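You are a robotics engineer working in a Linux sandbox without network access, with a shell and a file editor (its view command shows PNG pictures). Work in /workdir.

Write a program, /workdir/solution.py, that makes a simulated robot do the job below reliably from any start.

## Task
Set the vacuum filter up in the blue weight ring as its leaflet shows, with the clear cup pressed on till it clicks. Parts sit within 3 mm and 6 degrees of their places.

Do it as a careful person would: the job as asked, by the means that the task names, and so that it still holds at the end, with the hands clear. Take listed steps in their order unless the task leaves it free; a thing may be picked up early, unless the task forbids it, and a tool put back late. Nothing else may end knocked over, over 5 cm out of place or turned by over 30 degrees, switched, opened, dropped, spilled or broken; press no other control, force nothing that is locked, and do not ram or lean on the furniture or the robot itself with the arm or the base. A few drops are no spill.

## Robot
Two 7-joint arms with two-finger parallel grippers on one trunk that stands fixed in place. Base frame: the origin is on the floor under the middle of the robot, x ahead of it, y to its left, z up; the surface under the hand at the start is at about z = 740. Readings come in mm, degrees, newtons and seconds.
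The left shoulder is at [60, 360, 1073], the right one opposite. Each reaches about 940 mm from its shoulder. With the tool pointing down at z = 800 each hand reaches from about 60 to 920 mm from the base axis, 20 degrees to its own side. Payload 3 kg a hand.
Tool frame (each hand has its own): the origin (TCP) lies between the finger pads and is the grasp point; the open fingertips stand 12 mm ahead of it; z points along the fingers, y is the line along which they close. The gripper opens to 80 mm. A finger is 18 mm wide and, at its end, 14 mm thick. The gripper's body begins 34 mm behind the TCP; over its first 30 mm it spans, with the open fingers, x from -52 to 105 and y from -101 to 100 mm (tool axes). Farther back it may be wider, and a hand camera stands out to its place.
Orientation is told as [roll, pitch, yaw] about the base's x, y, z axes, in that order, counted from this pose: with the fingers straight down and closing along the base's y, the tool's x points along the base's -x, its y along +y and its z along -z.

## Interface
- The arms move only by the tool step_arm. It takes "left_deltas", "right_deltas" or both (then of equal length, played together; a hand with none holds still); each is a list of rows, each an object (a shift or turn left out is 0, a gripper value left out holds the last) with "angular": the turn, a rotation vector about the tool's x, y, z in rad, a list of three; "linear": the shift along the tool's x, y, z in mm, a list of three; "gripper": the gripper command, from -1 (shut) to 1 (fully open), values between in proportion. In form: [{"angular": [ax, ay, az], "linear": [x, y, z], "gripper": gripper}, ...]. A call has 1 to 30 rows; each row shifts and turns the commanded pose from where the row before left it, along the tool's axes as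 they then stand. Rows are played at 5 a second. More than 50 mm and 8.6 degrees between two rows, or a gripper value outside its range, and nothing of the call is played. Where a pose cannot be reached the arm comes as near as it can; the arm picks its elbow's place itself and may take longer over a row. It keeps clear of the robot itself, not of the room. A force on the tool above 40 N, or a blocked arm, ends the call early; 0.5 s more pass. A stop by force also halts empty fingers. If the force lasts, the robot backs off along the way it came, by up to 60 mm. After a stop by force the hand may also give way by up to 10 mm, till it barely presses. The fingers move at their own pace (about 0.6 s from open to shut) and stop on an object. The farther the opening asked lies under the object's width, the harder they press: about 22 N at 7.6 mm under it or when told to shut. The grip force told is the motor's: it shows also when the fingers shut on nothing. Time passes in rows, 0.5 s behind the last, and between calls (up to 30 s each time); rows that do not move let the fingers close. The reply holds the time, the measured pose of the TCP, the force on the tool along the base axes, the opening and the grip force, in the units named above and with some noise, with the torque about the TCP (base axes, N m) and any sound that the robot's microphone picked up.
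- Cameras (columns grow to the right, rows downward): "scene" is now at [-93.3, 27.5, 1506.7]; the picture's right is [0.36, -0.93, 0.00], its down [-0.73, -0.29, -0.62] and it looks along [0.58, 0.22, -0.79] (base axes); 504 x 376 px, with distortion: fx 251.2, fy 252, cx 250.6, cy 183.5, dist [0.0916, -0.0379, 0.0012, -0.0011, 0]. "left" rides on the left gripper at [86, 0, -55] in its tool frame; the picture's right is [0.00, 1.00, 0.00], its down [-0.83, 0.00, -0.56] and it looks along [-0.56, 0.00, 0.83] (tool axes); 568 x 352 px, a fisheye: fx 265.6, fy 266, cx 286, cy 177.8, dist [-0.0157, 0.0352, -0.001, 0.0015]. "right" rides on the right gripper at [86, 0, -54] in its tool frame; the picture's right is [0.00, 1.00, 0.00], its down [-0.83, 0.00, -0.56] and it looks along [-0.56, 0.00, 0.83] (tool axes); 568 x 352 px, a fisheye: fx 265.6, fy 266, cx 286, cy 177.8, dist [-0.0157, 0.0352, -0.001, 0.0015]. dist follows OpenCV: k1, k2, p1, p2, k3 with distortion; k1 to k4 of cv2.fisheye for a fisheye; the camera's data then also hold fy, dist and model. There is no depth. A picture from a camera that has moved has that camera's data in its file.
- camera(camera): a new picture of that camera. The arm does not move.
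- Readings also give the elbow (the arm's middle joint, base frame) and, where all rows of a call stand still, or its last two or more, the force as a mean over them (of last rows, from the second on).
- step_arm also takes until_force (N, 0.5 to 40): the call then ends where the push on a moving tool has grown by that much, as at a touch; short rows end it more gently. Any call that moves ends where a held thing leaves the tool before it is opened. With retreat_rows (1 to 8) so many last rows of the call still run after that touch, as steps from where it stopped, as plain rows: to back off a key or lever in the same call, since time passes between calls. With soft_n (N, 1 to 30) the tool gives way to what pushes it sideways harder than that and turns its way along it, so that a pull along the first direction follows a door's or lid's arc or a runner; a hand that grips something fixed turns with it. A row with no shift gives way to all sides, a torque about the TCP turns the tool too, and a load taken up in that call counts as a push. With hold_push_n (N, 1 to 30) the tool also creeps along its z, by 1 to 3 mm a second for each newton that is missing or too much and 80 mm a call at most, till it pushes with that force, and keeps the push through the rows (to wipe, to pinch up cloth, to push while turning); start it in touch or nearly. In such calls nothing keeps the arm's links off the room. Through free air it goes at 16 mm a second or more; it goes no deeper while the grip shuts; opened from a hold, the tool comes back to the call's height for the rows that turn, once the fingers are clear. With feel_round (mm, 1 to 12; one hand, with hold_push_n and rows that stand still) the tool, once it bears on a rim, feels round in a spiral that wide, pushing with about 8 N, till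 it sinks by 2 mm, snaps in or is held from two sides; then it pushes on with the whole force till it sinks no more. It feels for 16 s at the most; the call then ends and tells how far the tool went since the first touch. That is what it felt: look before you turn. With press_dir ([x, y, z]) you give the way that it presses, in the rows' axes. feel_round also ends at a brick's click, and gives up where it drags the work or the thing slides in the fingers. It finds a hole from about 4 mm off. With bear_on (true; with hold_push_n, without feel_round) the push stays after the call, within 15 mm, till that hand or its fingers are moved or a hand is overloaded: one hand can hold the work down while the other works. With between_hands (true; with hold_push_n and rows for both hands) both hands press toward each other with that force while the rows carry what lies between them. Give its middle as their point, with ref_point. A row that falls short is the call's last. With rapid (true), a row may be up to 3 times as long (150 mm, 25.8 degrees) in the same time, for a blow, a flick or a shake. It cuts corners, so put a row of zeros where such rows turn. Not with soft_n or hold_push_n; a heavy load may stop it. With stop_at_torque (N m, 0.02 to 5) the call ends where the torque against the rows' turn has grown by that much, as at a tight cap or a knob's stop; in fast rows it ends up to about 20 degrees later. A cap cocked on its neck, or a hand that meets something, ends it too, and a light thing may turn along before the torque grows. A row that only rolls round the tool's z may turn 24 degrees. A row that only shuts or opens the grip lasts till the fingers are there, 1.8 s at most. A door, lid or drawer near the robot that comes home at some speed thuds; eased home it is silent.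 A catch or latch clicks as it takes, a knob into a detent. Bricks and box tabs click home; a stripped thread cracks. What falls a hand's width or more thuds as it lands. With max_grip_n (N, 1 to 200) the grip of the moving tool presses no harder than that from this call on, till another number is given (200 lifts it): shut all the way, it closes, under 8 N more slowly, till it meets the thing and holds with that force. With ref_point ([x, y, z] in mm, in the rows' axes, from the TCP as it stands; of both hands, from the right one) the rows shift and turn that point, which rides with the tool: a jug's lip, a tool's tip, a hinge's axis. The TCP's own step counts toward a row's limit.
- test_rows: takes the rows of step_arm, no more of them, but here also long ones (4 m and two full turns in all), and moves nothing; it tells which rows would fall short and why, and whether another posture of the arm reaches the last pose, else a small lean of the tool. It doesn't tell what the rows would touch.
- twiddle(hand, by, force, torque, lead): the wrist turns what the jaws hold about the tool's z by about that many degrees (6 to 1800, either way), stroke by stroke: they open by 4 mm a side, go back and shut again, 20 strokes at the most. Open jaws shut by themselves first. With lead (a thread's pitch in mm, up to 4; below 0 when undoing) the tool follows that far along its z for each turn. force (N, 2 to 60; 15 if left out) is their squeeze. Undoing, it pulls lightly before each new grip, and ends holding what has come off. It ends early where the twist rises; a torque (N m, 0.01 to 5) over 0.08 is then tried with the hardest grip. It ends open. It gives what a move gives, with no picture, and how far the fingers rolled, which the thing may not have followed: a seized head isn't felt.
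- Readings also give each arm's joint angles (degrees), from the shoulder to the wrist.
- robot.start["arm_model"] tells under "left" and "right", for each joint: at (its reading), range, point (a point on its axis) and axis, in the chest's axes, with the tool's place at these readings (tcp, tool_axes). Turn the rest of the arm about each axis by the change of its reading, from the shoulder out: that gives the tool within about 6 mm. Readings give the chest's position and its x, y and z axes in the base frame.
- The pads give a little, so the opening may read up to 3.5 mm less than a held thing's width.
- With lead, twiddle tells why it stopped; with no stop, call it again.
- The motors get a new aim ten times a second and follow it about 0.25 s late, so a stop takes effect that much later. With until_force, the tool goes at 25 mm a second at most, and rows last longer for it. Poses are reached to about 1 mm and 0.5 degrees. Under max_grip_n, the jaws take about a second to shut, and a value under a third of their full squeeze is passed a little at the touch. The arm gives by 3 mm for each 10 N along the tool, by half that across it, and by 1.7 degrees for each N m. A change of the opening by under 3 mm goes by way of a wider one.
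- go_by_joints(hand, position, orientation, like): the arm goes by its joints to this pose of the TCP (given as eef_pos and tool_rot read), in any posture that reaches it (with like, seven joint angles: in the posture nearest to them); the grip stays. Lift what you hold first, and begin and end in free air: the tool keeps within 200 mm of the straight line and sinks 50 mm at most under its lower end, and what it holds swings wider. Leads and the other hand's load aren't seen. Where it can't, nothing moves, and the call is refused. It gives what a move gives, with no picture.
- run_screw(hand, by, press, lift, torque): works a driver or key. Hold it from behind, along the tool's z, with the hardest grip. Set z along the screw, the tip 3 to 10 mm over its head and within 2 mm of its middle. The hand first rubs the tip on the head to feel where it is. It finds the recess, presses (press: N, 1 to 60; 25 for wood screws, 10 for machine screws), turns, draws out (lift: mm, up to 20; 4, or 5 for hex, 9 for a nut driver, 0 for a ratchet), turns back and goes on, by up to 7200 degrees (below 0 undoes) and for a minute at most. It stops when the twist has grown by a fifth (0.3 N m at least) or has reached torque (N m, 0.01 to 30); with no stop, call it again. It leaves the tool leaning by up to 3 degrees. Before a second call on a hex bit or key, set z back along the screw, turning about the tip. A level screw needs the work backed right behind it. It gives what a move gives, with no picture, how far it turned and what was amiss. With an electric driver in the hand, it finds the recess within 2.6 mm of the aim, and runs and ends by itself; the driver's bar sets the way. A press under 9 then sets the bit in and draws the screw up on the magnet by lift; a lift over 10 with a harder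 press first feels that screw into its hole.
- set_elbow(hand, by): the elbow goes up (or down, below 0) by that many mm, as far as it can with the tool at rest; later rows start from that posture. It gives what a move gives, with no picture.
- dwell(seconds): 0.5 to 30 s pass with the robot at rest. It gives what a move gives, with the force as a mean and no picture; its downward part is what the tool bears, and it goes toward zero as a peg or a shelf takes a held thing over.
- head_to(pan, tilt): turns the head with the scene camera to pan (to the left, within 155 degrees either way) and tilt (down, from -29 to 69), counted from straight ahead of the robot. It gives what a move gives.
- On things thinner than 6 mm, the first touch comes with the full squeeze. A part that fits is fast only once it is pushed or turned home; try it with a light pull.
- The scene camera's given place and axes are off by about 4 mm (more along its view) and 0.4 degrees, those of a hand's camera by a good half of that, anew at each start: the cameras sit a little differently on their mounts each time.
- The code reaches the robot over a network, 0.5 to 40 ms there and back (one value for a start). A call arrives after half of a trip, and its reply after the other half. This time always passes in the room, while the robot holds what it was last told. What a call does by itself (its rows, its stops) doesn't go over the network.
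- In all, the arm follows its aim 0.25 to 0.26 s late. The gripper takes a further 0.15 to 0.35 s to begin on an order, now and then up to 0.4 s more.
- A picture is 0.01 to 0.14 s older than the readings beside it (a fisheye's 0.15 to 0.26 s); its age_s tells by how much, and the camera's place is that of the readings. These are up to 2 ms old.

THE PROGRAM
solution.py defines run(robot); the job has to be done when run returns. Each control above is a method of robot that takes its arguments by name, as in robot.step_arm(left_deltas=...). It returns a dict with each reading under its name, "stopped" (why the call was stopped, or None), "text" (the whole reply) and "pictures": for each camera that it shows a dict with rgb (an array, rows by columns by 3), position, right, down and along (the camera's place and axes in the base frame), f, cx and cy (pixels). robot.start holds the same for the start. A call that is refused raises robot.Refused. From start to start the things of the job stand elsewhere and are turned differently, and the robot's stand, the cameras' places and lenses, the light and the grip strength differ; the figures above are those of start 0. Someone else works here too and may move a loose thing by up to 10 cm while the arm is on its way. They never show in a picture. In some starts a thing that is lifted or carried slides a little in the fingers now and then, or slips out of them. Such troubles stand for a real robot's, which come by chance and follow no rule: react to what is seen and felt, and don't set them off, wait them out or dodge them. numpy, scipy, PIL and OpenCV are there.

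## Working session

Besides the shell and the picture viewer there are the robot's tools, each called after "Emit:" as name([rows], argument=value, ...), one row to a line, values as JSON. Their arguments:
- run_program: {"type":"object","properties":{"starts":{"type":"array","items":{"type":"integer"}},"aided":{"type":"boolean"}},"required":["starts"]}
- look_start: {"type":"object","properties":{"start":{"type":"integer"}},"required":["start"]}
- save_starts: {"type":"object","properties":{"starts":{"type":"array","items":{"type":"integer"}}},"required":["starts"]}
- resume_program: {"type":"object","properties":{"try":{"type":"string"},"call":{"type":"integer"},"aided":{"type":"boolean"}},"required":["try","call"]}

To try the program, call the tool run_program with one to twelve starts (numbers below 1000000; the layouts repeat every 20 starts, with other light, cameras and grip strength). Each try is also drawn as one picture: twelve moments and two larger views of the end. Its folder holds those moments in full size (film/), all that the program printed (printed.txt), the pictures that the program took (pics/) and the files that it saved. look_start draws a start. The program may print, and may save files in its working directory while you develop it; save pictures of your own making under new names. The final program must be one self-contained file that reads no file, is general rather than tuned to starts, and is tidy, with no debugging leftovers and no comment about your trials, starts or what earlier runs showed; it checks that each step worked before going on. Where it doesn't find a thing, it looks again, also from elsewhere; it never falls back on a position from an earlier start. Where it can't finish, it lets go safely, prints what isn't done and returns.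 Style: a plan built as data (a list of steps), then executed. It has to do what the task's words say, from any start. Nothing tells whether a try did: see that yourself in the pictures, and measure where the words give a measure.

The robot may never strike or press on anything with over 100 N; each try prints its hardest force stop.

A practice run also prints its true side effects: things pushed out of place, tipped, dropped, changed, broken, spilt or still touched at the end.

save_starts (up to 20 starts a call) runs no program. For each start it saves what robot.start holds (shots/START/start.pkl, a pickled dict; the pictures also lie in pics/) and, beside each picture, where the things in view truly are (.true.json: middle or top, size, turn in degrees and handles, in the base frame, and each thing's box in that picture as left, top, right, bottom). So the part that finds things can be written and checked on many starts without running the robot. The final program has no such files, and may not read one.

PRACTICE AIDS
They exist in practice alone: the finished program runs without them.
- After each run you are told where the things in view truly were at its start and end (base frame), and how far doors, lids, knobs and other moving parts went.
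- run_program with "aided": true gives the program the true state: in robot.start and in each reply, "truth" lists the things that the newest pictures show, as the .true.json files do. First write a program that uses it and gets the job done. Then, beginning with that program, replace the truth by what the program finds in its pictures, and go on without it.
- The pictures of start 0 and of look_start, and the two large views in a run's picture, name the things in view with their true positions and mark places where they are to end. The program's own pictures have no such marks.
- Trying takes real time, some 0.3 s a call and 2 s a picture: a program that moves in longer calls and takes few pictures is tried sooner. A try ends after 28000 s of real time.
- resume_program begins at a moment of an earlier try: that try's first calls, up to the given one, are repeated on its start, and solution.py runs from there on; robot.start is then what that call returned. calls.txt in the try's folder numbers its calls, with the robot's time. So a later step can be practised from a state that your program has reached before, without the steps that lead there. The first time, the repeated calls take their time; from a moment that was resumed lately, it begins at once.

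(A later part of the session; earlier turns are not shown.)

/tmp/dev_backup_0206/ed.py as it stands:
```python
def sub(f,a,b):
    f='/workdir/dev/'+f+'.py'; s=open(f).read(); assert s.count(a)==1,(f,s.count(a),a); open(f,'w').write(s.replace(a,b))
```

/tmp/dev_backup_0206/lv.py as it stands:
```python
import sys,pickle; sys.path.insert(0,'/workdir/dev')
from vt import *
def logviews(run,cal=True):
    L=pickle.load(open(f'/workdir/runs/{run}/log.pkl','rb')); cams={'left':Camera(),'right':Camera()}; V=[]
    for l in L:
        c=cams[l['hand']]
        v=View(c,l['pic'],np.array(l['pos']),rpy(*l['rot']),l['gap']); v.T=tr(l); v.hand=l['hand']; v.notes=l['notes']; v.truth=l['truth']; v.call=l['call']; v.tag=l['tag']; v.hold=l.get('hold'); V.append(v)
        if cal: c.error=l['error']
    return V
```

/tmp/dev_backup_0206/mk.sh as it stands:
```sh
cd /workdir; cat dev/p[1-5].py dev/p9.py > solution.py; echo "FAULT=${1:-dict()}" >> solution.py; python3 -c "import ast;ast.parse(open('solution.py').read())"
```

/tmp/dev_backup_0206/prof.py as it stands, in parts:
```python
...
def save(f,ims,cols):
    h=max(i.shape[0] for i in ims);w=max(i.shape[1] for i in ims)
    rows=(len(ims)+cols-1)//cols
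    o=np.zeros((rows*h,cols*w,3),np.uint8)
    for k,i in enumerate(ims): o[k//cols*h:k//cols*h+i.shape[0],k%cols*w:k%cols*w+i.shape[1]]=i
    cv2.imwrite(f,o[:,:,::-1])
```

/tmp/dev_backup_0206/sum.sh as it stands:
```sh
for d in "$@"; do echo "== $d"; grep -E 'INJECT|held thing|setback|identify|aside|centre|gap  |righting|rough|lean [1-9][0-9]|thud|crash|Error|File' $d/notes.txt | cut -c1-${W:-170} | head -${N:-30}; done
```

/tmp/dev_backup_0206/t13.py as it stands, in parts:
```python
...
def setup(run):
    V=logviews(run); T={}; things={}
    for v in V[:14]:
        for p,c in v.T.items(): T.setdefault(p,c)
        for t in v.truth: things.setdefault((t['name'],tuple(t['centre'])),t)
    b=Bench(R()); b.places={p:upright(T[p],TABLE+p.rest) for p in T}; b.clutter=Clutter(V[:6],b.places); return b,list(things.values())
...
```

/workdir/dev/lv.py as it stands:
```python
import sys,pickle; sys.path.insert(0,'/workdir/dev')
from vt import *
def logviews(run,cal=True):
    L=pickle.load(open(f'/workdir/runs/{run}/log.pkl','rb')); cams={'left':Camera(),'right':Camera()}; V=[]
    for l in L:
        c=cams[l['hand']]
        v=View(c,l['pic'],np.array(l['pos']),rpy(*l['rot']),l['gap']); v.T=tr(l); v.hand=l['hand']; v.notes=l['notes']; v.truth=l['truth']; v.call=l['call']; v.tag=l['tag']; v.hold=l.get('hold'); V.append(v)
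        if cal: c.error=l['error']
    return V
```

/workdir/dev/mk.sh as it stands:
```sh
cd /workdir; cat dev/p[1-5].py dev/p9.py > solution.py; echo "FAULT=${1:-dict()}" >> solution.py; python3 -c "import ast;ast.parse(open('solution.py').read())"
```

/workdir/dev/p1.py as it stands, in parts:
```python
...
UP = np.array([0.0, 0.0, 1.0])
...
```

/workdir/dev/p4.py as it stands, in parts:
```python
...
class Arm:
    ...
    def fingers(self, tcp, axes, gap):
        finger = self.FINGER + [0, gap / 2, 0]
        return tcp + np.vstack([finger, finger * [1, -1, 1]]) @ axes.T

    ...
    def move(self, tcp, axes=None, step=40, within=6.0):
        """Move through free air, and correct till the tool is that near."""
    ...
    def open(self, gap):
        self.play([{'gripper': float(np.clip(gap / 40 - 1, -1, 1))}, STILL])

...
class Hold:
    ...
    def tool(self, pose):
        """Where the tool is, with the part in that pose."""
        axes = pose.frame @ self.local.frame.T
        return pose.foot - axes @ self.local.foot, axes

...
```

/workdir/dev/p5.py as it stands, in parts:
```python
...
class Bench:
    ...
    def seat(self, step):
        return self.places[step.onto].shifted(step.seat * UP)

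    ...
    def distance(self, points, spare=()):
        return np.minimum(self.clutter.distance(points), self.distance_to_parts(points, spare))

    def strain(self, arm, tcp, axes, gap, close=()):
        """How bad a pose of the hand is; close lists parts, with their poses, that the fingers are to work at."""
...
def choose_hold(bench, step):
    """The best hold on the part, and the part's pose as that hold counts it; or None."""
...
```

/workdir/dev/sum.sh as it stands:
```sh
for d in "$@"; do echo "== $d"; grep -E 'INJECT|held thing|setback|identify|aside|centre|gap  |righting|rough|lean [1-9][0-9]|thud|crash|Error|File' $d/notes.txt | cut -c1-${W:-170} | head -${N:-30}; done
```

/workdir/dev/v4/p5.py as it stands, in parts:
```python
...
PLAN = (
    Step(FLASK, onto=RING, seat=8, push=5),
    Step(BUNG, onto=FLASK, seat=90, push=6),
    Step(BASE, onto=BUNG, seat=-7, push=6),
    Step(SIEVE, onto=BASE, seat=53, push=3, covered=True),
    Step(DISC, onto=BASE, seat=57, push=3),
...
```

```bash
cd /workdir/dev; cat t13.py | head -40; grep -n "opening" p[1-5].py | cut -c1-160; ls ../runs | grep -E '^03[0-2]' | tr '\n' ' '
```

```text
# offline: how often is a moved / fallen part graspable
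from lv import *
import time
for _p in '45': exec(open(f'/workdir/dev/p{_p}.py').read())
LAST=[]
def note(*a,**k): LAST[:]=a
class R:
    Refused=KeyError
    start={s+k:v for s in('left','right') for k,v in {'_joint angles':[0]*7,'_eef_pos':[380,500*(1 if s=='left' else -1),1080],'_tool_rot':[0,0,0],'_finger_gap':80}.items()}
Arm.reaches=lambda s,t,a:True
Bench.make_way=lambda s,a:None
def setup(run):
    V=logviews(run); T={}; things={}
    for v in V[:14]:
        for p,c in v.T.items(): T.setdefault(p,c)
        for t in v.truth: things.setdefault((t['name'],tuple(t['centre'])),t)
    b=Bench(R()); b.places={p:upright(T[p],TABLE+p.rest) for p in T}; b.clutter=Clutter(V[:6],b.places); return b,list(things.values())
def free(b,things,part,pose):
    P=part.hull(pose)
    if b.distance_to_parts(P*[1,1,0]+[0,0,745],[part]).min()<3: return False
    for t in things:
        if t['name'] in TN or 'size' not in t: continue
        a=np.radians(t.get('yaw',0)); d=P[:,:2]-t['centre'][:2]; u=d@[np.cos(a),np.sin(a)]; w=d@[-np.sin(a),np.cos(a)]
        if np.any((abs(u)<t['size'][0]/2+3)&(abs(w)<t['size'][1]/2+3)): return False
    return P[:,0].min()>b.clutter.front-30
if __name__=='__main__':
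  rng=np.random.default_rng(int(sys.argv[1])); lying=sys.argv[2]=='1'
  for run in sys.argv[3:]:
    run=run.rstrip('/').split('/')[-1]; b,things=setup(run); o=[]
    for step in PLAN:
        part=step.part; home=b.places[part]
        for k in range(3):
            for _ in range(100):
                a=rng.uniform(0,6.28); xy=home.foot[:2]+rng.uniform(50,100)*np.array([np.cos(a),np.sin(a)])
                tilt=rng.choice(part.tilts[1:] or (0,)) if lying else 0
                pose=resting(part,xy,leaning(tilt,rng.uniform(0,360)))
                if free(b,things,part,pose): break
            else: continue
            b.places[part]=pose; t0=time.time()
            try: choose_hold(b,step); r='%s %s %s'%(LAST[3][:3],LAST[5],LAST[7])
p3.py:29:        regions, count = ndimage.label(ndimage.binary_opening(smooth, iterations=2))
p3.py:42:        return heights * ndimage.binary_opening(heights > 0, np.ones((3, 3)))
p3.py:61:        paper = ndimage.binary_dilation(ndimage.binary_opening(paper, np.ones((4, 30))), np.ones((3, 3)),
p4.py:207:    def opening(self):
p5.py:352:    return [(bench.strain(hold.arm, *tool, hold.opening, close), hold.arm, *tool) for tool in tools]
p5.py:363:            cost = bench.strain(hold.arm, *tool, hold.opening, close + [(part, spun)])
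p5.py:373:        if hold.arm.over_table(*hold.tool(pose.shifted(-4 * UP * (not part.flat))), hold.opening):
p5.py:413:        cost = bench.strain(arm, tcp, axes, hold.opening, [(part, pose)]) if hold.width < 68 else np.inf
p5.py:450:    arm.open(hold.opening)
p5.py:491:    hold.arm.open(hold.opening)
p5.py:502:            strain = bench.strain(hold.arm, *tool, hold.opening) + bench.staleness(*tool)
030_start100 030_start101 030_start103 030_start106 030_start111 030_start113 030_start114 030_start116 030_start117 030_start118 031_start102 031_start104 031_start105 031_start107 031_start108 031_start109 032_start104 032_start105 032_start108 032_start110 
```

```bash
cd /workdir/dev; cp p4.py /tmp/p4.bak; cp p5.py /tmp/p5.bak; python3 - <<'E'
from ed import sub
sub('p5',"cost = bench.strain(hold.arm, *tool, hold.opening, close + [(part, spun)])","cost = bench.strain(hold.arm, *tool, min(80,hold.width+float(__import__('os').environ['SL'])), close + [(part, spun)])")
E
R="030_start100 030_start101 030_start103 030_start106 030_start111"
(SL=22 timeout 560 python3 t18.py 1 on,ring,stand $R > /tmp/s22.txt 2>&1 &) ; SL=10 timeout 560 python3 t18.py 1 on,ring,stand $R > /tmp/s10.txt 2>&1; sleep 5; cp /tmp/p5.bak p5.py
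for f in /tmp/s22.txt /tmp/s10.txt; do echo $f; cut -c1-10 $f | awk '{print $1,$2}' | sort | uniq -c; done; grep FAIL /tmp/s10.txt | cut -c1-150
```

```text
/tmp/s22.txt
      1 FAIL on
      4 FAIL ring
      3 FAIL stand
      7 ok on
     10 ok ring
     10 ok stand
/tmp/s10.txt
      1 FAIL on
      4 FAIL ring
      2 FAIL stand
      7 ok on
     10 ok ring
     11 ok stand
FAIL ring start100 filter disc tilt 0 [ 27. -80.   3.] NONE near [('weight ring', 84), ('flask', 84), ('bung', 84), ('funnel base', 84), ('sieve', 84)
FAIL stand start101 flask tilt 92 [-20. -82.  31.] NONE near [('weight ring', 116), ('funnel base', 64), ('sieve', 63), ('filter disc', 125)]
FAIL on start101 bung tilt 90 [-41.  22.  43.] NONE near [('weight ring', 45), ('flask', 45)]
FAIL ring start101 bung tilt 0 [-14. -88.  12.] NONE near [('weight ring', 89), ('flask', 89), ('funnel base', 108), ('sieve', 87), ('filter disc', 12
FAIL stand start101 funnel base tilt 62 [ 37. -87.  18.] NONE near [('weight ring', 119), ('flask', 119), ('bung', 119), ('sieve', 71)]
FAIL ring start101 sieve tilt 0 [-50. -83.   2.] NONE near [('weight ring', 97), ('flask', 97), ('bung', 97), ('filter disc', 115), ('funnel base', 97
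FAIL ring start101 lid tilt 138 [ 55. -86.  15.] NONE near [('weight ring', 96), ('flask', 96), ('bung', 96), ('funnel base', 96), ('sieve', 96), ('fi
```

```bash
cd /workdir/dev; diff p5.py /tmp/p5.bak; cat > x.py <<'E'
from ed import sub
sub('p5',"""    arm.open(hold.opening)
    arm.move(tcp + clear * UP, axes, 20, within=0.8)
""","""    cramped = bench.distance(arm.fingers(tcp, axes, hold.opening), [part]).min() < 6
    arm.open(min(hold.width + 11, hold.opening) if cramped else hold.opening)
    arm.move(tcp + clear * UP, axes, 20, within=0.8)
""")
sub('p5',"REPEATS = 3","REPEATS = 4")
sub('p5',"SPARE_ROUNDS = 24","SPARE_ROUNDS = 30")
E
python3 x.py; cat > t21.py <<'E'
from t13 import *
for run in sys.argv[1:]:
    b,things=setup(run); o=[]
    for step in PLAN:
        hold,pose=choose_hold(b,step); tcp,axes=hold.tool(pose)
        o.append('%s %.0f'%(step.part.name[:5],b.distance(hold.arm.fingers(tcp,axes,hold.opening),[step.part]).min()))
        b.places[step.part]=b.seat(step); b.stack.append(step.part)
    print(run,o)
E
python3 t21.py 030_start100 030_start101 030_start103 030_start116
```

```text
030_start100 ['flask 49', 'bung 63', 'funne 13', 'sieve 9', 'filte 9', 'cup 53', 'lid 60']
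030_start101 ['flask 83', 'bung 55', 'funne 18', 'sieve 10', 'filte 9', 'cup 82', 'lid 62']
030_start103 ['flask 74', 'bung 22', 'funne 13', 'sieve 8', 'filte 9', 'cup 102', 'lid 127']
030_start116 ['flask 74', 'bung 45', 'funne 12', 'sieve 8', 'filte 9', 'cup 65', 'lid 93']
```

```bash
cd /workdir; sh dev/mk.sh "dict(drop={'flask':.45,'bung':.45,'funnel base':.45,'sieve':.25,'filter disc':.25,'cup':.45,'lid':.45},where=(0.1,0.95),seed=7)"; tail -1 solution.py
```

```text
FAULT=dict(drop={'flask':.45,'bung':.45,'funnel base':.45,'sieve':.25,'filter disc':.25,'cup':.45,'lid':.45},where=(0.1,0.95),seed=7)
```

Emit:
run_program(starts=[130,131,132,133,134,135,136,137], aided=true)

```text
start 130: the program ran to its end; ended at 408 s after 232 calls; force stops 0; side effects: none; picture: runs/037_start130/film.png
truly, at the start (base frame, mm): flask weight ring middle [570.0, -49.0, 753.0], turned 89.0 degrees; side-arm flask middle [476.0, 161.0, 792.0], turned -50.0 degrees; rubber bung middle [367.0, 144.0, 751.0], turned -139.0 degrees; funnel base middle [538.0, -215.0, 776.0], turned -105.0 degrees; sieve plate middle [462.0, -196.0, 792.0], turned -105.0 degrees; filter disc middle [390.0, -176.0, 793.0], turned -105.0 degrees; funnel lid middle [360.0, -37.0, 753.0], turned -128.0 degrees; funnel cup middle [320.0, 246.0, 774.0], turned -95.0 degrees; shipping label middle [515.0, -450.0, 815.0], turned -90.0 degrees; tails jar middle [420.0, -325.0, 761.0], turned -90.0 degrees; label feeder middle [541.0, -450.0, 777.0], turned -90.0 degrees; funnel stand middle [462.0, -196.0, 765.0], turned -105.0 degrees; slotted rotor middle [574.0, 280.0, 782.0], turned -90.0 degrees; main jar middle [390.0, -405.0, 761.0], turned -90.0 degrees; pump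 vane middle [522.0, 280.0, 771.0], turned -90.0 degrees; heads jar middle [390.0, -485.0, 761.0], turned -90.0 degrees
truly, at the end (base frame, mm): flask weight ring middle [570.0, -49.0, 753.0], turned 89.0 degrees; side-arm flask middle [572.0, -51.0, 800.0], turned -60.0 degrees; rubber bung middle [571.0, -48.0, 849.0], turned -169.0 degrees; funnel base middle [628.0, -95.0, 757.0], turned 66.0 degrees; sieve plate middle [462.0, -196.0, 792.0], turned -105.0 degrees; filter disc middle [390.0, -176.0, 793.0], turned -105.0 degrees; funnel lid middle [360.0, -37.0, 753.0], turned -128.0 degrees; funnel cup middle [320.0, 246.0, 774.0], turned -95.0 degrees; shipping label middle [515.0, -450.0, 815.0], turned -90.0 degrees; heads jar middle [390.0, -485.0, 761.0], turned -90.0 degrees; inlet strainer middle [330.0, 490.0, 752.0], turned -90.0 degrees; brass thumb nut middle [395.0, 515.0, 748.0], turned -90.0 degrees; main jar middle [390.0, -405.0, 761.0], turned -90.0 degrees; brass thumb nut middle [395.0, 455.0, 748.0], turned -90.0 degrees; exhaust cap middle [330.0, 410.0, 755.0], turned -90.0 degrees; cold pack middle [305.0, -440.0, 751.0], turned -90.0 degrees
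truly, parts that move: brown carton left wall turns from 90 (shut) to 0 (open) degrees: 2 at the start, 2 to 2 on the way, 2 at the end; brown carton left bottom flap turns from 90 (shut) to 0 (open) degrees: 0 at the start, 0 to 0 on the way, 0 at the end
Setback: the right hand has lost what it held
Setback: no hand gets at the funnel base
Setback: no hand gets at the funnel base
Setback: no hand gets at the funnel base
Setback: no hand gets at the funnel base
Not in place: funnel base, sieve, filter disc, cup, lid

start 131: the program ran to its end; ended at 982 s after 536 calls; force stops 0; side effects: none; picture: runs/037_start131/film.png
truly, at the start (base frame, mm): flask weight ring middle [408.0, 112.0, 753.0], turned -57.0 degrees; side-arm flask middle [375.0, -57.0, 792.0], turned -52.0 degrees; rubber bung middle [402.0, 264.0, 751.0], turned -93.0 degrees; funnel base middle [532.0, -175.0, 776.0], turned -80.0 degrees; sieve plate middle [456.0, -188.0, 792.0], turned -80.0 degrees; filter disc middle [382.0, -201.0, 793.0], turned -80.0 degrees; funnel lid middle [569.0, 127.0, 753.0], turned -116.0 degrees; funnel cup middle [552.0, -79.0, 774.0], turned 45.0 degrees; pump vane middle [522.0, 330.0, 771.0], turned -90.0 degrees; slotted rotor middle [574.0, 330.0, 782.0], turned -90.0 degrees; pump vane middle [475.0, 330.0, 771.0], turned -90.0 degrees; funnel stand middle [456.0, -188.0, 765.0], turned -80.0 degrees; pump block middle [490.0, 520.0, 775.0], turned -90.0 degrees; rotor stand middle [500.0, 330.0, 753.0], turned -90.0 degrees; exhaust poppet middle [426.0, 330.0, 757.0], turned -90.0 degrees; drive coupling middle [395.0, 440.0, 750.0], turned -90.0 degrees
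truly, at the end (base frame, mm): flask weight ring middle [408.0, 112.0, 753.0], turned -57.0 degrees; side-arm flask middle [409.0, 110.0, 800.0], turned -42.0 degrees; rubber bung middle [407.0, 111.0, 849.0], turned -55.0 degrees; funnel base middle [408.0, 111.0, 861.0], turned -61.0 degrees; filter disc middle [408.0, 111.0, 891.0], turned -52.0 degrees; funnel lid middle [408.0, 111.0, 956.0], turned -126.0 degrees; funnel cup middle [408.0, 111.0, 916.0], turned 44.0 degrees; shipping label middle [515.0, -400.0, 815.0], turned -90.0 degrees; heads jar middle [390.0, -435.0, 761.0], turned -90.0 degrees; exhaust cap middle [330.0, 460.0, 755.0], turned -90.0 degrees; brass thumb nut middle [395.0, 505.0, 748.0], turned -90.0 degrees; inlet strainer middle [330.0, 540.0, 752.0], turned -90.0 degrees; drive coupling middle [395.0, 440.0, 750.0], turned -90.0 degrees; brass thumb nut middle [395.0, 565.0, 748.0], turned -90.0 degrees; brown carton left wall middle [415.0, -595.0, 748.0], turned to 2.0 degrees (shut 90.0, open 0.0); pump block middle [490.0, 520.0, 775.0], turned -90.0 degrees
truly, parts that move: brown carton left wall turns from 90 (shut) to 0 (open) degrees: 2 at the start, 2 to 2 on the way, 2 at the end; brown carton left bottom flap turns from 90 (shut) to 0 (open) degrees: 0 at the start, 0 to 0 on the way, 0 at the end; brown carton left top flap turns from 90 (shut) to 0 (open) degrees: 0 at the start, 0 to 0 on the way, 0 at the end; brown carton front bottom flap turns from 90 (shut) to 0 (open) degrees: 0 at the start, 0 to 0 on the way, 0 at the end
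Setback: the left hand has lost what it held
Setback: the left hand has lost what it held
Setback: the left hand has lost what it held
Setback: the right hand has met something
The vacuum filter is set up.

start 132: the program ran to its end; ended at 1278 s after 660 calls; force stops 0; side effects: none; picture: runs/037_start132/film.png
truly, at the start (base frame, mm): flask weight ring middle [522.0, 8.0, 753.0], turned 6.0 degrees; side-arm flask middle [579.0, 244.0, 792.0], turned 79.0 degrees; rubber bung middle [364.0, 50.0, 751.0], turned -91.0 degrees; funnel base middle [612.0, -135.0, 776.0], turned -87.0 degrees; sieve plate middle [534.0, -139.0, 792.0], turned -87.0 degrees; filter disc middle [459.0, -143.0, 793.0], turned -87.0 degrees; funnel lid middle [355.0, -21.0, 753.0], turned -147.0 degrees; funnel cup middle [429.0, 146.0, 774.0], turned 94.0 degrees; shipping label middle [565.0, -400.0, 815.0], turned -90.0 degrees; label feeder middle [591.0, -400.0, 777.0], turned -90.0 degrees; tails jar middle [470.0, -275.0, 761.0], turned -90.0 degrees; main jar middle [440.0, -355.0, 761.0], turned -90.0 degrees; heads jar middle [440.0, -435.0, 761.0], turned -90.0 degrees; funnel stand middle [534.0, -139.0, 765.0], turned -87.0 degrees; pump vane middle [572.0, 330.0, 771.0], turned -90.0 degrees; pump vane middle [525.0, 330.0, 771.0], turned -90.0 degrees
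truly, at the end (base frame, mm): flask weight ring middle [522.0, 8.0, 753.0], turned 6.0 degrees; side-arm flask middle [521.0, 10.0, 800.0], turned 136.0 degrees; rubber bung middle [523.0, 7.0, 849.0], turned 60.0 degrees; funnel base middle [523.0, 7.0, 861.0], turned -77.0 degrees; filter disc middle [523.0, 7.0, 891.0], turned -43.0 degrees; funnel lid middle [523.0, 6.0, 956.0], turned -151.0 degrees; funnel cup middle [523.0, 7.0, 916.0], turned 94.0 degrees; exhaust cap middle [380.0, 460.0, 755.0], turned -90.0 degrees; inlet strainer middle [380.0, 540.0, 752.0], turned -90.0 degrees; heads jar middle [440.0, -435.0, 761.0], turned -90.0 degrees; shipping label middle [565.0, -400.0, 815.0], turned -90.0 degrees; brass thumb nut middle [445.0, 505.0, 748.0], turned -90.0 degrees; drive coupling middle [445.0, 440.0, 750.0], turned -90.0 degrees; brass thumb nut middle [445.0, 565.0, 748.0], turned -90.0 degrees; brown carton left bottom flap middle [378.0, -595.0, 748.0], turned to 0.0 degrees (shut 90.0, open 0.0); cold pack middle [355.0, -390.0, 751.0], turned -90.0 degrees
truly, parts that move: brown carton left bottom flap turns from 90 (shut) to 0 (open) degrees: 0 at the start, 0 to 0 on the way, 0 at the end; brown carton left wall turns from 90 (shut) to 0 (open) degrees: 2 at the start, 2 to 2 on the way, 2 at the end; brown carton front bottom flap turns from 90 (shut) to 0 (open) degrees: 0 at the start, 0 to 0 on the way, 0 at the end
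Setback: the left hand has lost what it held
Setback: the right hand has lost what it held
Setback: the left hand has met something
Setback: the right hand has lost what it held
Setback: the left hand has lost what it held
The vacuum filter is set up.

start 133: the program ran to its end; ended at 757 s after 424 calls; force stops 0; side effects: none; picture: runs/037_start133/film.png
truly, at the start (base frame, mm): flask weight ring middle [455.0, -70.0, 753.0], turned 12.0 degrees; side-arm flask middle [632.0, 77.0, 792.0], turned 152.0 degrees; rubber bung middle [445.0, 158.0, 751.0], turned 124.0 degrees; funnel base middle [530.0, -224.0, 776.0], turned -68.0 degrees; sieve plate middle [458.0, -253.0, 792.0], turned -68.0 degrees; filter disc middle [388.0, -281.0, 793.0], turned -68.0 degrees; funnel lid middle [612.0, -89.0, 753.0], turned -106.0 degrees; funnel cup middle [658.0, -188.0, 774.0], turned -53.0 degrees; slotted rotor middle [624.0, 230.0, 782.0], turned -90.0 degrees; pump vane middle [572.0, 230.0, 771.0], turned -90.0 degrees; funnel stand middle [458.0, -253.0, 765.0], turned -68.0 degrees; pump vane middle [525.0, 230.0, 771.0], turned -90.0 degrees; tails jar middle [470.0, -375.0, 761.0], turned -90.0 degrees; rotor stand middle [550.0, 230.0, 753.0], turned -90.0 degrees; exhaust poppet middle [476.0, 230.0, 757.0], turned -90.0 degrees; main jar middle [440.0, -455.0, 761.0], turned -90.0 degrees
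truly, at the end (base frame, mm): flask weight ring middle [455.0, -70.0, 753.0], turned 12.0 degrees; side-arm flask middle [453.0, -68.0, 800.0], turned 145.0 degrees; rubber bung middle [455.0, -70.0, 849.0], turned 103.0 degrees; funnel base middle [455.0, -71.0, 861.0], turned -89.0 degrees; sieve plate middle [454.0, -71.0, 886.0], turned 1.0 degrees; filter disc middle [455.0, -70.0, 891.0], turned -47.0 degrees; funnel lid middle [455.0, -71.0, 956.0], turned -96.0 degrees; funnel cup middle [455.0, -71.0, 916.0], turned -33.0 degrees; shipping label middle [565.0, -500.0, 815.0], turned -90.0 degrees; heads jar middle [440.0, -535.0, 761.0], turned -90.0 degrees; main jar middle [440.0, -455.0, 761.0], turned -90.0 degrees; cold pack middle [355.0, -490.0, 751.0], turned -90.0 degrees; inlet strainer middle [380.0, 440.0, 752.0], turned -90.0 degrees; brass thumb nut middle [445.0, 465.0, 748.0], turned -90.0 degrees; stator cover middle [420.0, 580.0, 750.0], turned -90.0 degrees; brass thumb nut middle [445.0, 405.0, 748.0], turned -90.0 degrees
truly, parts that move: brown carton left bottom flap turns from 90 (shut) to 0 (open) degrees: 0 at the start, 0 to 0 on the way, 0 at the end
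Setback: the left hand has lost what it held
Setback: the right hand has lost what it held
Setback: the right hand has lost what it held
The vacuum filter is set up.

start 134: the program ran to its end; ended at 1119 s after 613 calls; force stops 0; side effects: none; picture: runs/037_start134/film.png
truly, at the start (base frame, mm): flask weight ring middle [401.0, -110.0, 753.0], turned -115.0 degrees; side-arm flask middle [469.0, 47.0, 792.0], turned 129.0 degrees; rubber bung middle [571.0, -142.0, 751.0], turned -53.0 degrees; funnel base middle [473.0, -267.0, 776.0], turned -81.0 degrees; sieve plate middle [396.0, -278.0, 792.0], turned -81.0 degrees; filter disc middle [322.0, -289.0, 793.0], turned -81.0 degrees; funnel lid middle [648.0, 132.0, 753.0], turned 49.0 degrees; funnel cup middle [329.0, 52.0, 774.0], turned -17.0 degrees; tails jar middle [420.0, -375.0, 761.0], turned -90.0 degrees; shipping label middle [515.0, -500.0, 815.0], turned -90.0 degrees; funnel stand middle [396.0, -278.0, 765.0], turned -81.0 degrees; label feeder middle [541.0, -500.0, 777.0], turned -90.0 degrees; main jar middle [390.0, -455.0, 761.0], turned -90.0 degrees; pump vane middle [475.0, 230.0, 771.0], turned -90.0 degrees; pump vane middle [522.0, 230.0, 771.0], turned -90.0 degrees; vacuum filter leaflet middle [720.0, -159.0, 873.0], turned -91.0 degrees
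truly, at the end (base frame, mm): flask weight ring middle [358.0, -141.0, 753.0], turned -115.0 degrees; side-arm flask middle [356.0, -139.0, 800.0], turned 117.0 degrees; rubber bung middle [358.0, -142.0, 849.0], turned -40.0 degrees; funnel base middle [358.0, -142.0, 861.0], turned -11.0 degrees; filter disc middle [357.0, -143.0, 891.0], turned -52.0 degrees; funnel lid middle [358.0, -142.0, 956.0], turned 53.0 degrees; funnel cup middle [358.0, -142.0, 916.0], turned -17.0 degrees; shipping label middle [515.0, -500.0, 815.0], turned -90.0 degrees; heads jar middle [390.0, -535.0, 761.0], turned -90.0 degrees; main jar middle [390.0, -455.0, 761.0], turned -90.0 degrees; brass thumb nut middle [395.0, 465.0, 748.0], turned -90.0 degrees; cold pack middle [305.0, -490.0, 751.0], turned -90.0 degrees; inlet strainer middle [330.0, 440.0, 752.0], turned -90.0 degrees; tails jar middle [420.0, -375.0, 761.0], turned -90.0 degrees; stator cover middle [370.0, 580.0, 750.0], turned -90.0 degrees; brass thumb nut middle [395.0, 405.0, 748.0], turned -90.0 degrees
truly, parts that move: brown carton left wall turns from 90 (shut) to 0 (open) degrees: 2 at the start, 2 to 2 on the way, 2 at the end
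Setback: the left hand has lost what it held
Setback: the left hand has lost what it held
Setback: the right hand has lost what it held
Setback: the right hand has lost what it held
Setback: the left hand has lost what it held
The vacuum filter is set up.

start 135: the program ran to its end; ended at 1718 s after 790 calls; force stops 0; side effects: none; picture: runs/037_start135/film.png
truly, at the start (base frame, mm): flask weight ring middle [372.0, 24.0, 753.0], turned 88.0 degrees; side-arm flask middle [537.0, 244.0, 792.0], turned -87.0 degrees; rubber bung middle [607.0, -58.0, 751.0], turned -176.0 degrees; funnel base middle [510.0, -132.0, 776.0], turned -91.0 degrees; sieve plate middle [432.0, -130.0, 792.0], turned -91.0 degrees; filter disc middle [357.0, -129.0, 793.0], turned -91.0 degrees; funnel lid middle [399.0, 145.0, 753.0], turned 48.0 degrees; funnel cup middle [524.0, 36.0, 774.0], turned -22.0 degrees; pump vane middle [522.0, 380.0, 771.0], turned -90.0 degrees; pump vane middle [475.0, 380.0, 771.0], turned -90.0 degrees; slotted rotor middle [574.0, 380.0, 782.0], turned -90.0 degrees; rotor stand middle [500.0, 380.0, 753.0], turned -90.0 degrees; exhaust poppet middle [426.0, 380.0, 757.0], turned -90.0 degrees; shipping label middle [515.0, -350.0, 815.0], turned -90.0 degrees; label feeder middle [541.0, -350.0, 777.0], turned -90.0 degrees; drive coupling middle [395.0, 490.0, 750.0], turned -90.0 degrees
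truly, at the end (base frame, mm): flask weight ring middle [372.0, 24.0, 753.0], turned 88.0 degrees; side-arm flask middle [370.0, 22.0, 800.0], turned -142.0 degrees; rubber bung middle [372.0, 24.0, 849.0], turned 15.0 degrees; funnel base middle [371.0, 24.0, 861.0], turned -79.0 degrees; sieve plate middle [414.0, -67.0, 742.0], turned -84.0 degrees; filter disc middle [357.0, -129.0, 793.0], turned -91.0 degrees; funnel lid middle [399.0, 145.0, 753.0], turned 48.0 degrees; funnel cup middle [561.0, 136.0, 774.0], turned 68.0 degrees; exhaust cap middle [330.0, 510.0, 755.0], turned -90.0 degrees; drive coupling middle [395.0, 490.0, 750.0], turned -90.0 degrees; shipping label middle [515.0, -350.0, 815.0], turned -90.0 degrees; brown carton left wall middle [415.0, -545.0, 748.0], turned to 2.0 degrees (shut 90.0, open 0.0); brass thumb nut middle [395.0, 555.0, 748.0], turned -90.0 degrees; brown carton left bottom flap middle [328.0, -545.0, 748.0], turned to 0.0 degrees (shut 90.0, open 0.0); heads jar middle [390.0, -385.0, 761.0], turned -90.0 degrees; inlet strainer middle [330.0, 590.0, 752.0], turned -90.0 degrees
truly, parts that move: brown carton left wall turns from 90 (shut) to 0 (open) degrees: 2 at the start, 2 to 2 on the way, 2 at the end; brown carton left bottom flap turns from 90 (shut) to 0 (open) degrees: 0 at the start, 0 to 0 on the way, 0 at the end; brown carton front bottom flap turns from 90 (shut) to 0 (open) degrees: 0 at the start, 0 to 0 on the way, 0 at the end; brown carton left top flap turns from 90 (shut) to 0 (open) degrees: 0 at the start, 0 to 0 on the way, 0 at the end; brown carton front top flap turns from 90 (shut) to 0 (open) degrees: 0 at the start, 0 to 0 on the way, 0 at the end
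Setback: the left hand has lost what it held
Setback: the right hand has lost what it held
Setback: the bung is no longer where it was
Setback: the bung is no longer where it was
Setback: the left hand has lost what it held
Setback: the left hand has lost what it held
Setback: no hand gets at the sieve
Setback: no hand gets at the sieve
Setback: no hand gets at the sieve
Setback: no hand gets at the sieve
Not in place: sieve, filter disc, cup, lid

start 136: the program ran to its end; ended at 1294 s after 663 calls; force stops 0; side effects: none; picture: runs/037_start136/film.png
truly, at the start (base frame, mm): flask weight ring middle [490.0, -22.0, 753.0], turned 172.0 degrees; side-arm flask middle [542.0, 134.0, 792.0], turned 24.0 degrees; rubber bung middle [429.0, 179.0, 751.0], turned 55.0 degrees; funnel base middle [447.0, -208.0, 776.0], turned -84.0 degrees; sieve plate middle [370.0, -217.0, 792.0], turned -84.0 degrees; filter disc middle [295.0, -225.0, 793.0], turned -84.0 degrees; funnel lid middle [374.0, 98.0, 753.0], turned -149.0 degrees; funnel cup middle [312.0, -58.0, 774.0], turned -150.0 degrees; slotted rotor middle [574.0, 280.0, 782.0], turned -90.0 degrees; pump vane middle [522.0, 280.0, 771.0], turned -90.0 degrees; tails jar middle [420.0, -325.0, 761.0], turned -90.0 degrees; pump vane middle [475.0, 280.0, 771.0], turned -90.0 degrees; funnel stand middle [370.0, -217.0, 765.0], turned -84.0 degrees; shipping label middle [515.0, -450.0, 815.0], turned -90.0 degrees; rotor stand middle [500.0, 280.0, 753.0], turned -90.0 degrees; exhaust poppet middle [426.0, 280.0, 757.0], turned -90.0 degrees
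truly, at the end (base frame, mm): flask weight ring middle [490.0, -22.0, 753.0], turned 172.0 degrees; side-arm flask middle [491.0, -19.0, 800.0], turned 65.0 degrees; rubber bung middle [491.0, -21.0, 849.0], turned 46.0 degrees; funnel base middle [491.0, -21.0, 861.0], turned -44.0 degrees; filter disc middle [491.0, -22.0, 891.0], turned -73.0 degrees; funnel lid middle [491.0, -21.0, 956.0], turned -148.0 degrees; funnel cup middle [491.0, -21.0, 916.0], turned -136.0 degrees; shipping label middle [515.0, -450.0, 815.0], turned -90.0 degrees; heads jar middle [390.0, -485.0, 761.0], turned -90.0 degrees; brass thumb nut middle [395.0, 515.0, 748.0], turned -90.0 degrees; inlet strainer middle [330.0, 490.0, 752.0], turned -90.0 degrees; brass thumb nut middle [395.0, 455.0, 748.0], turned -90.0 degrees; main jar middle [390.0, -405.0, 761.0], turned -90.0 degrees; exhaust cap middle [330.0, 410.0, 755.0], turned -90.0 degrees; cold pack middle [305.0, -440.0, 751.0], turned -90.0 degrees; pump block middle [490.0, 470.0, 775.0], turned -90.0 degrees
truly, parts that move: brown carton left wall turns from 90 (shut) to 0 (open) degrees: 2 at the start, 2 to 2 on the way, 2 at the end; brown carton left bottom flap turns from 90 (shut) to 0 (open) degrees: 0 at the start, 0 to 0 on the way, 0 at the end
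Setback: the right hand has lost what it held
Setback: the bung is no longer where it was
Setback: the left hand has lost what it held
Setback: the left hand has lost what it held
The vacuum filter is set up.

start 137: the program ran to its end; ended at 821 s after 439 calls; force stops 0; side effects: none; picture: runs/037_start137/film.png
truly, at the start (base frame, mm): flask weight ring middle [433.0, 89.0, 753.0], turned -173.0 degrees; side-arm flask middle [579.0, 52.0, 792.0], turned -61.0 degrees; rubber bung middle [600.0, 172.0, 751.0], turned 132.0 degrees; funnel base middle [527.0, -232.0, 776.0], turned -111.0 degrees; sieve plate middle [454.0, -204.0, 792.0], turned -111.0 degrees; filter disc middle [384.0, -177.0, 793.0], turned -111.0 degrees; funnel lid middle [307.0, 30.0, 753.0], turned 175.0 degrees; funnel cup middle [369.0, -56.0, 774.0], turned -104.0 degrees; slotted rotor middle [574.0, 280.0, 782.0], turned -90.0 degrees; pump vane middle [522.0, 280.0, 771.0], turned -90.0 degrees; vacuum filter leaflet middle [788.0, -56.0, 873.0], turned -90.0 degrees; pump vane middle [475.0, 280.0, 771.0], turned -90.0 degrees; rotary vane stage leaflet middle [779.0, 470.0, 873.0], turned -90.0 degrees; rotor stand middle [500.0, 280.0, 753.0], turned -90.0 degrees; pump block middle [490.0, 470.0, 775.0], turned -90.0 degrees; exhaust poppet middle [426.0, 280.0, 757.0], turned -90.0 degrees
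truly, at the end (base frame, mm): flask weight ring middle [433.0, 89.0, 753.0], turned -173.0 degrees; side-arm flask middle [433.0, 87.0, 800.0], turned -61.0 degrees; rubber bung middle [432.0, 89.0, 849.0], turned -148.0 degrees; funnel base middle [433.0, 89.0, 861.0], turned -92.0 degrees; filter disc middle [433.0, 89.0, 891.0], turned -102.0 degrees; funnel lid middle [432.0, 89.0, 956.0], turned 175.0 degrees; funnel cup middle [433.0, 89.0, 916.0], turned -94.0 degrees; shipping label middle [515.0, -450.0, 815.0], turned -90.0 degrees; heads jar middle [390.0, -485.0, 761.0], turned -90.0 degrees; inlet strainer middle [330.0, 490.0, 752.0], turned -90.0 degrees; brass thumb nut middle [395.0, 515.0, 748.0], turned -90.0 degrees; brass thumb nut middle [395.0, 455.0, 748.0], turned -90.0 degrees; main jar middle [390.0, -405.0, 761.0], turned -90.0 degrees; exhaust cap middle [330.0, 410.0, 755.0], turned -90.0 degrees; cold pack middle [305.0, -440.0, 751.0], turned -90.0 degrees; pump block middle [490.0, 470.0, 775.0], turned -90.0 degrees
truly, parts that move: brown carton left wall turns from 90 (shut) to 0 (open) degrees: 2 at the start, 2 to 2 on the way, 2 at the end; brown carton left bottom flap turns from 90 (shut) to 0 (open) degrees: 0 at the start, 0 to 0 on the way, 0 at the end
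Setback: the flask is no longer where it was
Setback: the left hand has lost what it held
The vacuum filter is set up.
```

```bash
cd /workdir; N=60 W=150 sh dev/sum.sh runs/037_start13[05] | grep -v 'held thing'; grep -B4 'met some' runs/037_start13[12]/notes.txt | cut -c15-190; python3 - <<'E'
import sys; sys.path.insert(0,'/workdir/dev')
from lv import *
from PIL import Image
ims=[]
for r,n in (('037_start130','funnel base'),('037_start135','sieve')):
    V=logviews(r); i=[k for k,v in enumerate(V) if any(t[0]=='identify' and t[1]==n for t in v.notes)][-1]
    ims.append(np.hstack([V[i-1].lens['rgb'],V[i].lens['rgb']]))
Image.fromarray(np.vstack(ims)).save('/workdir/dev/a.png')
E
```

```text
== runs/037_start130
   INJECT drop funnel base [562.8, -126.4, 937.2] ['heard: thud']
 146 v23  setback              the right hand has lost what it held
 188 v31  identify funnel base sup 0.71/565 foot [ 603.5 -103.6  743.5] tilt 62.0 err [0.4 0.1 0.5] ttilt 62 at [645.5 -89. ] share 0.26
 188 v31  setback              no hand gets at the funnel base
 201 v33  setback              no hand gets at the funnel base
 214 v35  setback              no hand gets at the funnel base
 227 v37  setback              no hand gets at the funnel base
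== runs/037_start135
   INJECT drop flask [394.3, 41.7, 885.6] []
  73 v15  setback              the left hand has lost what it held
 101 v20  identify flask       sup 0.25/812 foot [376.9  31.8 774.4] tilt 101.0 err [ 25.8  15.  -17.5] ttilt 105 at [372.   24.3] share 0.22
 127 v26  identify flask       sup 0.13/1099 foot [370.8 155.5 773. ] tilt 92.0 err [ 83.2 139.5 -10.8] ttilt 105 at [399.5 138.7] share 0.00
 141 v29  identify flask       sup 0.12/1066 foot [533.9  17.5 773. ] tilt 92.0 err [248.3   3.1 -10.8] ttilt 105 at [592.  -46.3] share 0.01
 180 v38  identify flask       sup 0.12/945 foot [195.2 -69.1 740. ] tilt 0.0 err [-125.4  -44.8   10.1] ttilt 105 at [215. -65.] share 0.00
 192 v41  identify flask       sup 0.55/1217 foot [350.5  16.  796.6] tilt 104.3 err [ 1.  -1.2  1.8] ttilt 105 at [310.  -42.5] share 0.51
 193 v41  grasp    flask       righting_holds left cost 23.7 [  0. -34.  55.] lean 70 29.5
 242 v47  grasp    bung        direct_holds right cost 12.5 [ 0. 20.  0.] lean 20 35.5
   INJECT drop bung [490.0, -0.9, 895.9] ['heard: thud']
 257 v49  setback              the right hand has lost what it held
 302 v57  identify bung        sup 0.75/286 foot [452.3  12.4 748.2] tilt 60.0 err [-0.5 -0.6 -0.1] ttilt 58 at [456.6  23.9] share 0.99
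 305 v57  aside    cup         to make room 3.7166489176810136
 318 v59  aside    cup         [560.8 135.5 791. ] tilt 0 [  0.  10. 100.] 7.133066986399508
 353 v65  identify bung        sup 0.75/283 foot [452.1  12.3 748.2] tilt 60.0 err [-0.6 -0.8 -0.1] ttilt 58 at [452.5  24.9] share 0.99
 379 v71  identify cup         sup 0.76/968 foot [561.5 135.8 740. ] tilt 0.0 err [ 0.5 -0.2  0.2] ttilt 0 at [563.8 136.3] share 0.85
 383 v71  grasp    bung        rough_holds right cost 103.2 [  0. -20. 165.] lean 66 33.9
 390 v73  setback              the bung is no longer where it was
 435 v81  identify bung        sup 0.76/289 foot [452.3  12.4 748.2] tilt 60.0 err [-0.4 -0.7 -0.1] ttilt 58 at [454.9  24.7] share 0.99
 439 v81  grasp    bung        rough_holds right cost 103.1 [  0. -20. 165.] lean 66 33.9
 446 v83  setback              the bung is no longer where it was
 492 v91  identify bung        sup 0.75/285 foot [452.2  12.3 748.2] tilt 60.0 err [-0.5 -0.7 -0.1] ttilt 58 at [452.6  24.8] share 0.98
 496 v91  grasp    bung        rough_holds right cost 103.4 [  0. -20. 165.] lean 66 33.9
 510 v93  aside    bung        [ 756.8 -272.6  758.1] tilt 66 [0. 0. 0.] 71.04075950795756
 547 v99  identify bung        sup 0.88/296 foot [ 754.  -260.8  757.8] tilt 90.0 err [-0.   0.7 -0.2] ttilt 90 at [ 754.1 -275. ] share 0.99
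 548 v99  grasp    bung        direct_holds right cost 14.6 [  0.  30. -90.] lean 60 35.5
   INJECT drop funnel base [511.0, -131.8, 849.1] []
 598 v105 setback              the left hand has lost what it held
 637 v113 identify funnel base sup 0.74/811 foot [ 511.4 -131.4  746. ] tilt 0.0 err [ 0.4 -0.4 -0.2] ttilt 0 at [ 510.9 -129.3] share 0.30
   INJECT drop sieve [417.1, -78.4, 925.4] ['heard: thud']
 695 v119 setback              the left hand has lost what it held
 741 v127 identify sieve       sup 0.79/241 foot [413.8 -66.9 740. ] tilt 0.0 err [-0.2  0.1 -0.1] ttilt 0 at [414.5 -65.4] share 0.83
 741 v127 setback              no hand gets at the sieve
 753 v129 setback              no hand gets at the sieve
 766 v131 setback              no hand gets at the sieve
 779 v133 setback              no hand gets at the sieve
131/notes.txt- 405 v68  identify filter disc sup 0.89/322 foot [413.4  89.3 891.2] tilt 1.0 err [-0.6  0.3  0.2] ttilt 0 at [407.6 110.7] share 0.64
131/notes.txt- 409 v68  grasp    filter disc direct_holds right cost 3.5 [ 0.  0. 70.] lean 0 43
131/notes.txt- 413 v69  look     filter disc sup 0.95/137 foot [413.5  89.3 891.2] tilt 0.0 err [-0.5  0.3  0.2] ttilt 0
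131/notes.txt- 416 v70  look     filter disc sup 0.94/143 foot [413.6  89.8 891.2] tilt 0.0 err [-0.4  0.8  0.2] ttilt 0
131/notes.txt: 419 v70  setback              the right hand has met something

132/notes.txt- 300 v52  look     bung        sup 0.99/115 foot [397.   93.9 763. ] tilt 180.0 err [ 0.  -0.1  0.5] ttilt 180
132/notes.txt- 304 v53  look     bung        sup 0.97/114 foot [397.1  93.9 763. ] tilt 180.0 err [ 0.1 -0.1  0.5] ttilt 180
132/notes.txt- 311 v53  aside    bung        [658.8 188.3 772. ] tilt 110 [ -0. -30.  40.] 118.84600251914001
132/notes.txt-   [call 316 t 651] [] stopped in row 7 (left hand): the arm was blocked (forearm on somethin [664.5, 184.7, 780.4] [381.9, -500.1, 1081.3]
132/notes.txt: 316 v53  setback              the left hand has met something
```

View /workdir/dev/a.png

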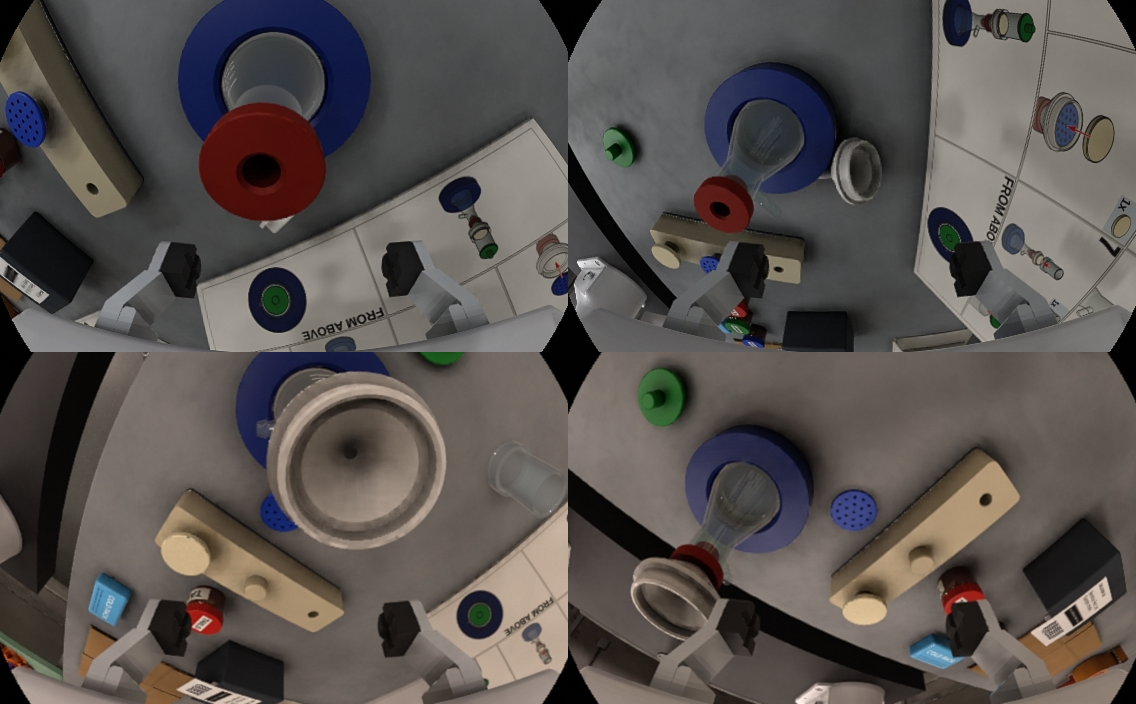

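```bash
cd /workdir; cat dev/t19.py; sed -n '/^ 30[0-9] /,/^ 36[0-9] /p' runs/037_start132/notes.txt | cut -c1-220 | head -12; grep -E '^ (38[0-9]|390) ' runs/037_start135/notes.txt | cut -c1-160;  sed -n '/^ 419 /,$p' runs/037_start131/notes.txt | cut -c1-160 | head -12
```

```text
import sys
src=open('/workdir/dev/t17.py').read().split('rng=np.random')[0]; exec(src)
def why(run,part,off,rise):
    b,things=setup(run)
    for step in PLAN:
        if step.part is part: break
        b.places[step.part]=b.seat(step); b.stack.append(step.part)
    pose=upright(b.places[RING].foot[:2]+off,TABLE+rise); b.places[part]=pose; res=[]
    print(run,part.name,off,'ring',b.places[RING].foot)
    for arm in b.arms:
      for lean in range(-70,71,5):
        for ahead,hold in ways_to_hold(arm,part,part.grips[0],lean):
          for spin in range(0,360,10):
            t=hold.tool(pose.spun(spin)); sh=arm.shape(*t,hold.opening)
            room=[b.distance_to_parts(p,[part]).min()-r for p,r in sh]; tab=[p[:,2].min()-TABLE-r for p,r in sh]
            cl=[b.clutter.distance(p).min()-r for p,r in sh]
            res.append((min(room[0]-1,room[1]-1,room[2]-1,tab[0]-.5,tab[1]-4,tab[2]-3),arm.effort(*t),arm.side,lean,ahead,spin,np.round(room),np.round(tab),np.round(cl)))
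    res.sort(key=lambda r:-r[0])
    for r in res[:2]+[r for r in res if r[1]<np.inf][:2]: print('  %.1f eff %.1f'%r[:2],*r[2:])
why('030_start114',SIEVE,(-90,43),0); why('030_start103',SIEVE,(-18,-84),0); why('030_start111',SIEVE,(-46,30),25.3); why('030_start113',SIEVE,(55,-10),25.3); why('030_start103',DISC,(50,-20),25.3)
 300 v52  look     bung        sup 0.99/115 foot [397.   93.9 763. ] tilt 180.0 err [ 0.  -0.1  0.5] ttilt 180
 304 v53  look     bung        sup 0.97/114 foot [397.1  93.9 763. ] tilt 180.0 err [ 0.1 -0.1  0.5] ttilt 180
 311 v53  aside    bung        [658.8 188.3 772. ] tilt 110 [ -0. -30.  40.] 118.84600251914001
   [call 316 t 651] [] stopped in row 7 (left hand): the arm was blocked (forearm on somethin [664.5, 184.7, 780.4] [381.9, -500.1, 1081.3]
 316 v53  setback              the left hand has met something
   [call 320] go_by_joints left [664.2, 185.1, 1100.8] [-83.1, -54.5, 86.5, 111.7, 40.3, 53.5, 33.7] -> [-6.7, -37.7, -15.4, 151.4, -10.0, 65.7, -14.8]
   [call 327] go_by_joints right [489.1, -17.3, 1101.5] [-53.0, -23.1, 83.3, 114.5, 24.5, 69.7, -17.8] -> [-23.9, -36.4, 0.2, 151.7, 0.1, 64.7, -23.9]
 332 v55  ring     weight ring sup 0.94/373 foot [522.1   7.9 740. ] tilt 0.0 err [ 0.1 -0.1 -0.4] ttilt 0
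 332 v55  placed   flask       sup 0.78/273 foot [523.1   7.6 748.4] tilt 0.2 err [ 0.1 -0.6  0.5] ttilt 0 true [522.8   8.3 800. ] off [1.5 0.4 0.4]
 337 v55  aside    bung        [658.8 188.3 772. ] tilt 110 [ -0. -30.  40.] 118.84600251914001
 369 v61  identify bung        sup 0.86/320 foot [650.3 175.5 748.2] tilt 60.0 err [-0.1 -0.1 -0.1] ttilt 58 at [661.7 185.5] share 0.98
 383 v71  grasp    bung        rough_holds right cost 103.2 [  0. -20. 165.] lean 66 33.9
 387 v72  look     bung        sup 0.71/136 foot [451.   12.6 748.2] tilt 60.0 err [-1.3 -0.4 -0.1] ttilt 58
 390 v73  look     bung        sup 0.53/134 foot [451.   12.7 748.2] tilt 60.0 err [-1.3 -0.4 -0.1] ttilt 58
 390 v73  setback              the bung is no longer where it was
 419 v70  setback              the right hand has met something
 431 v72  ring     weight ring sup 0.86/288 foot [407.9 111.4 740. ] tilt 0.0 err [-0.1 -0.6 -0.4] ttilt 0
 431 v72  placed   sieve       sup 0.91/100 foot [408.9 112.  884.7] tilt 3.2 err [0.9 0.  0.5] ttilt 0 true [408. 112. 886.] off [1.4 1.4 0.7]
 444 v75  identify filter disc sup 0.94/336 foot [413.3  89.2 891. ] tilt 0.2 err [0.3 0.1 0. ] ttilt 0 at [407.6 110.7] share 0.56
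   [call 446] go_by_joints right [439.9, 86.4, 1099.8] [-24.0, 29.7, 85.8, 106.2, -30.9, 73.6, -72.5] -> [-1.0, -38.9, -20.5, 151.3, -13.8, 66.4, -11.6]
 447 v75  grasp    filter disc direct_holds left cost 3.6 [ -0.   0. -60.] lean 0 43
 451 v76  look     filter disc sup 0.98/139 foot [413.5  89.1 891. ] tilt 0.0 err [0.5 0.1 0. ] ttilt 0
 454 v77  look     filter disc sup 0.89/142 foot [413.9  88.8 891. ] tilt 0.0 err [ 0.9 -0.2  0. ] ttilt 0
 464 v78  slid     filter disc sup 0.53/76 foot [408.1 111.3 920.5] tilt 0.4 err [ 1.1 -0.7  0.5] ttilt 5 holderr [ 1.1 -0.7 -1.5] by [0. 0. 2.]
 464 v78  free     filter disc sup 0.90/76 foot [407.9 111.4 919.5] tilt 4.0 err [ 0.9 -0.8 -0.5] ttilt 5 by [-0.1  0.1 -1. ] USED
 464 v78  target   funnel base sup 0.67/209 foot [407.7 110.6 831. ] tilt 0.0 err [ 0.7 -0.4 -0.2] ttilt 0
 467 v78  down     filter disc off [-0.1 -0.2 -0.1] True clicks 0 force [0.7, 0.5, 1.2]
```

```bash
cd /workdir; ls runs/037_start130/film runs/037_start130/pics | head -30; python3 -c "
from PIL import Image
import glob
f=sorted(glob.glob('runs/037_start130/film/*'))
print([Image.open(x).size for x in f][:14])"; cat start0/pics/000_scene.json | head -c 700
```

```text
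runs/037_start130/film:
00_0s.png
01_18s.png
02_64s.png
03_83s.png
04_105s.png
05_132s.png
06_157s.png
07_195s.png
08_230s.png
09_273s.png
10_360s.png
11_408s.png

runs/037_start130/pics:
000_left.json
000_left.png
000_right.json
000_right.png
000_scene.json
000_scene.png
012_left.json
012_left.png
015_left.json
015_left.png
019_left.json
019_left.png
028_right.json
028_right.png
031_right.json
[(640, 400), (640, 400), (640, 400), (640, 400), (640, 400), (640, 400), (640, 400), (640, 400), (640, 400), (640, 400), (640, 400), (640, 400)]
{"position": [-93.3, 27.5, 1506.7], "right": [0.3635, -0.9316, 0.0], "down": [-0.7329, -0.286, -0.6173], "along": [0.5751, 0.2244, -0.7867], "f": 251.2, "cx": 250.6, "cy": 183.5, "fy": 252.0, "dist": [0.0916, -0.0379, 0.0012, -0.0011, 0], "model": "radial", "age_s": 0.05}
```

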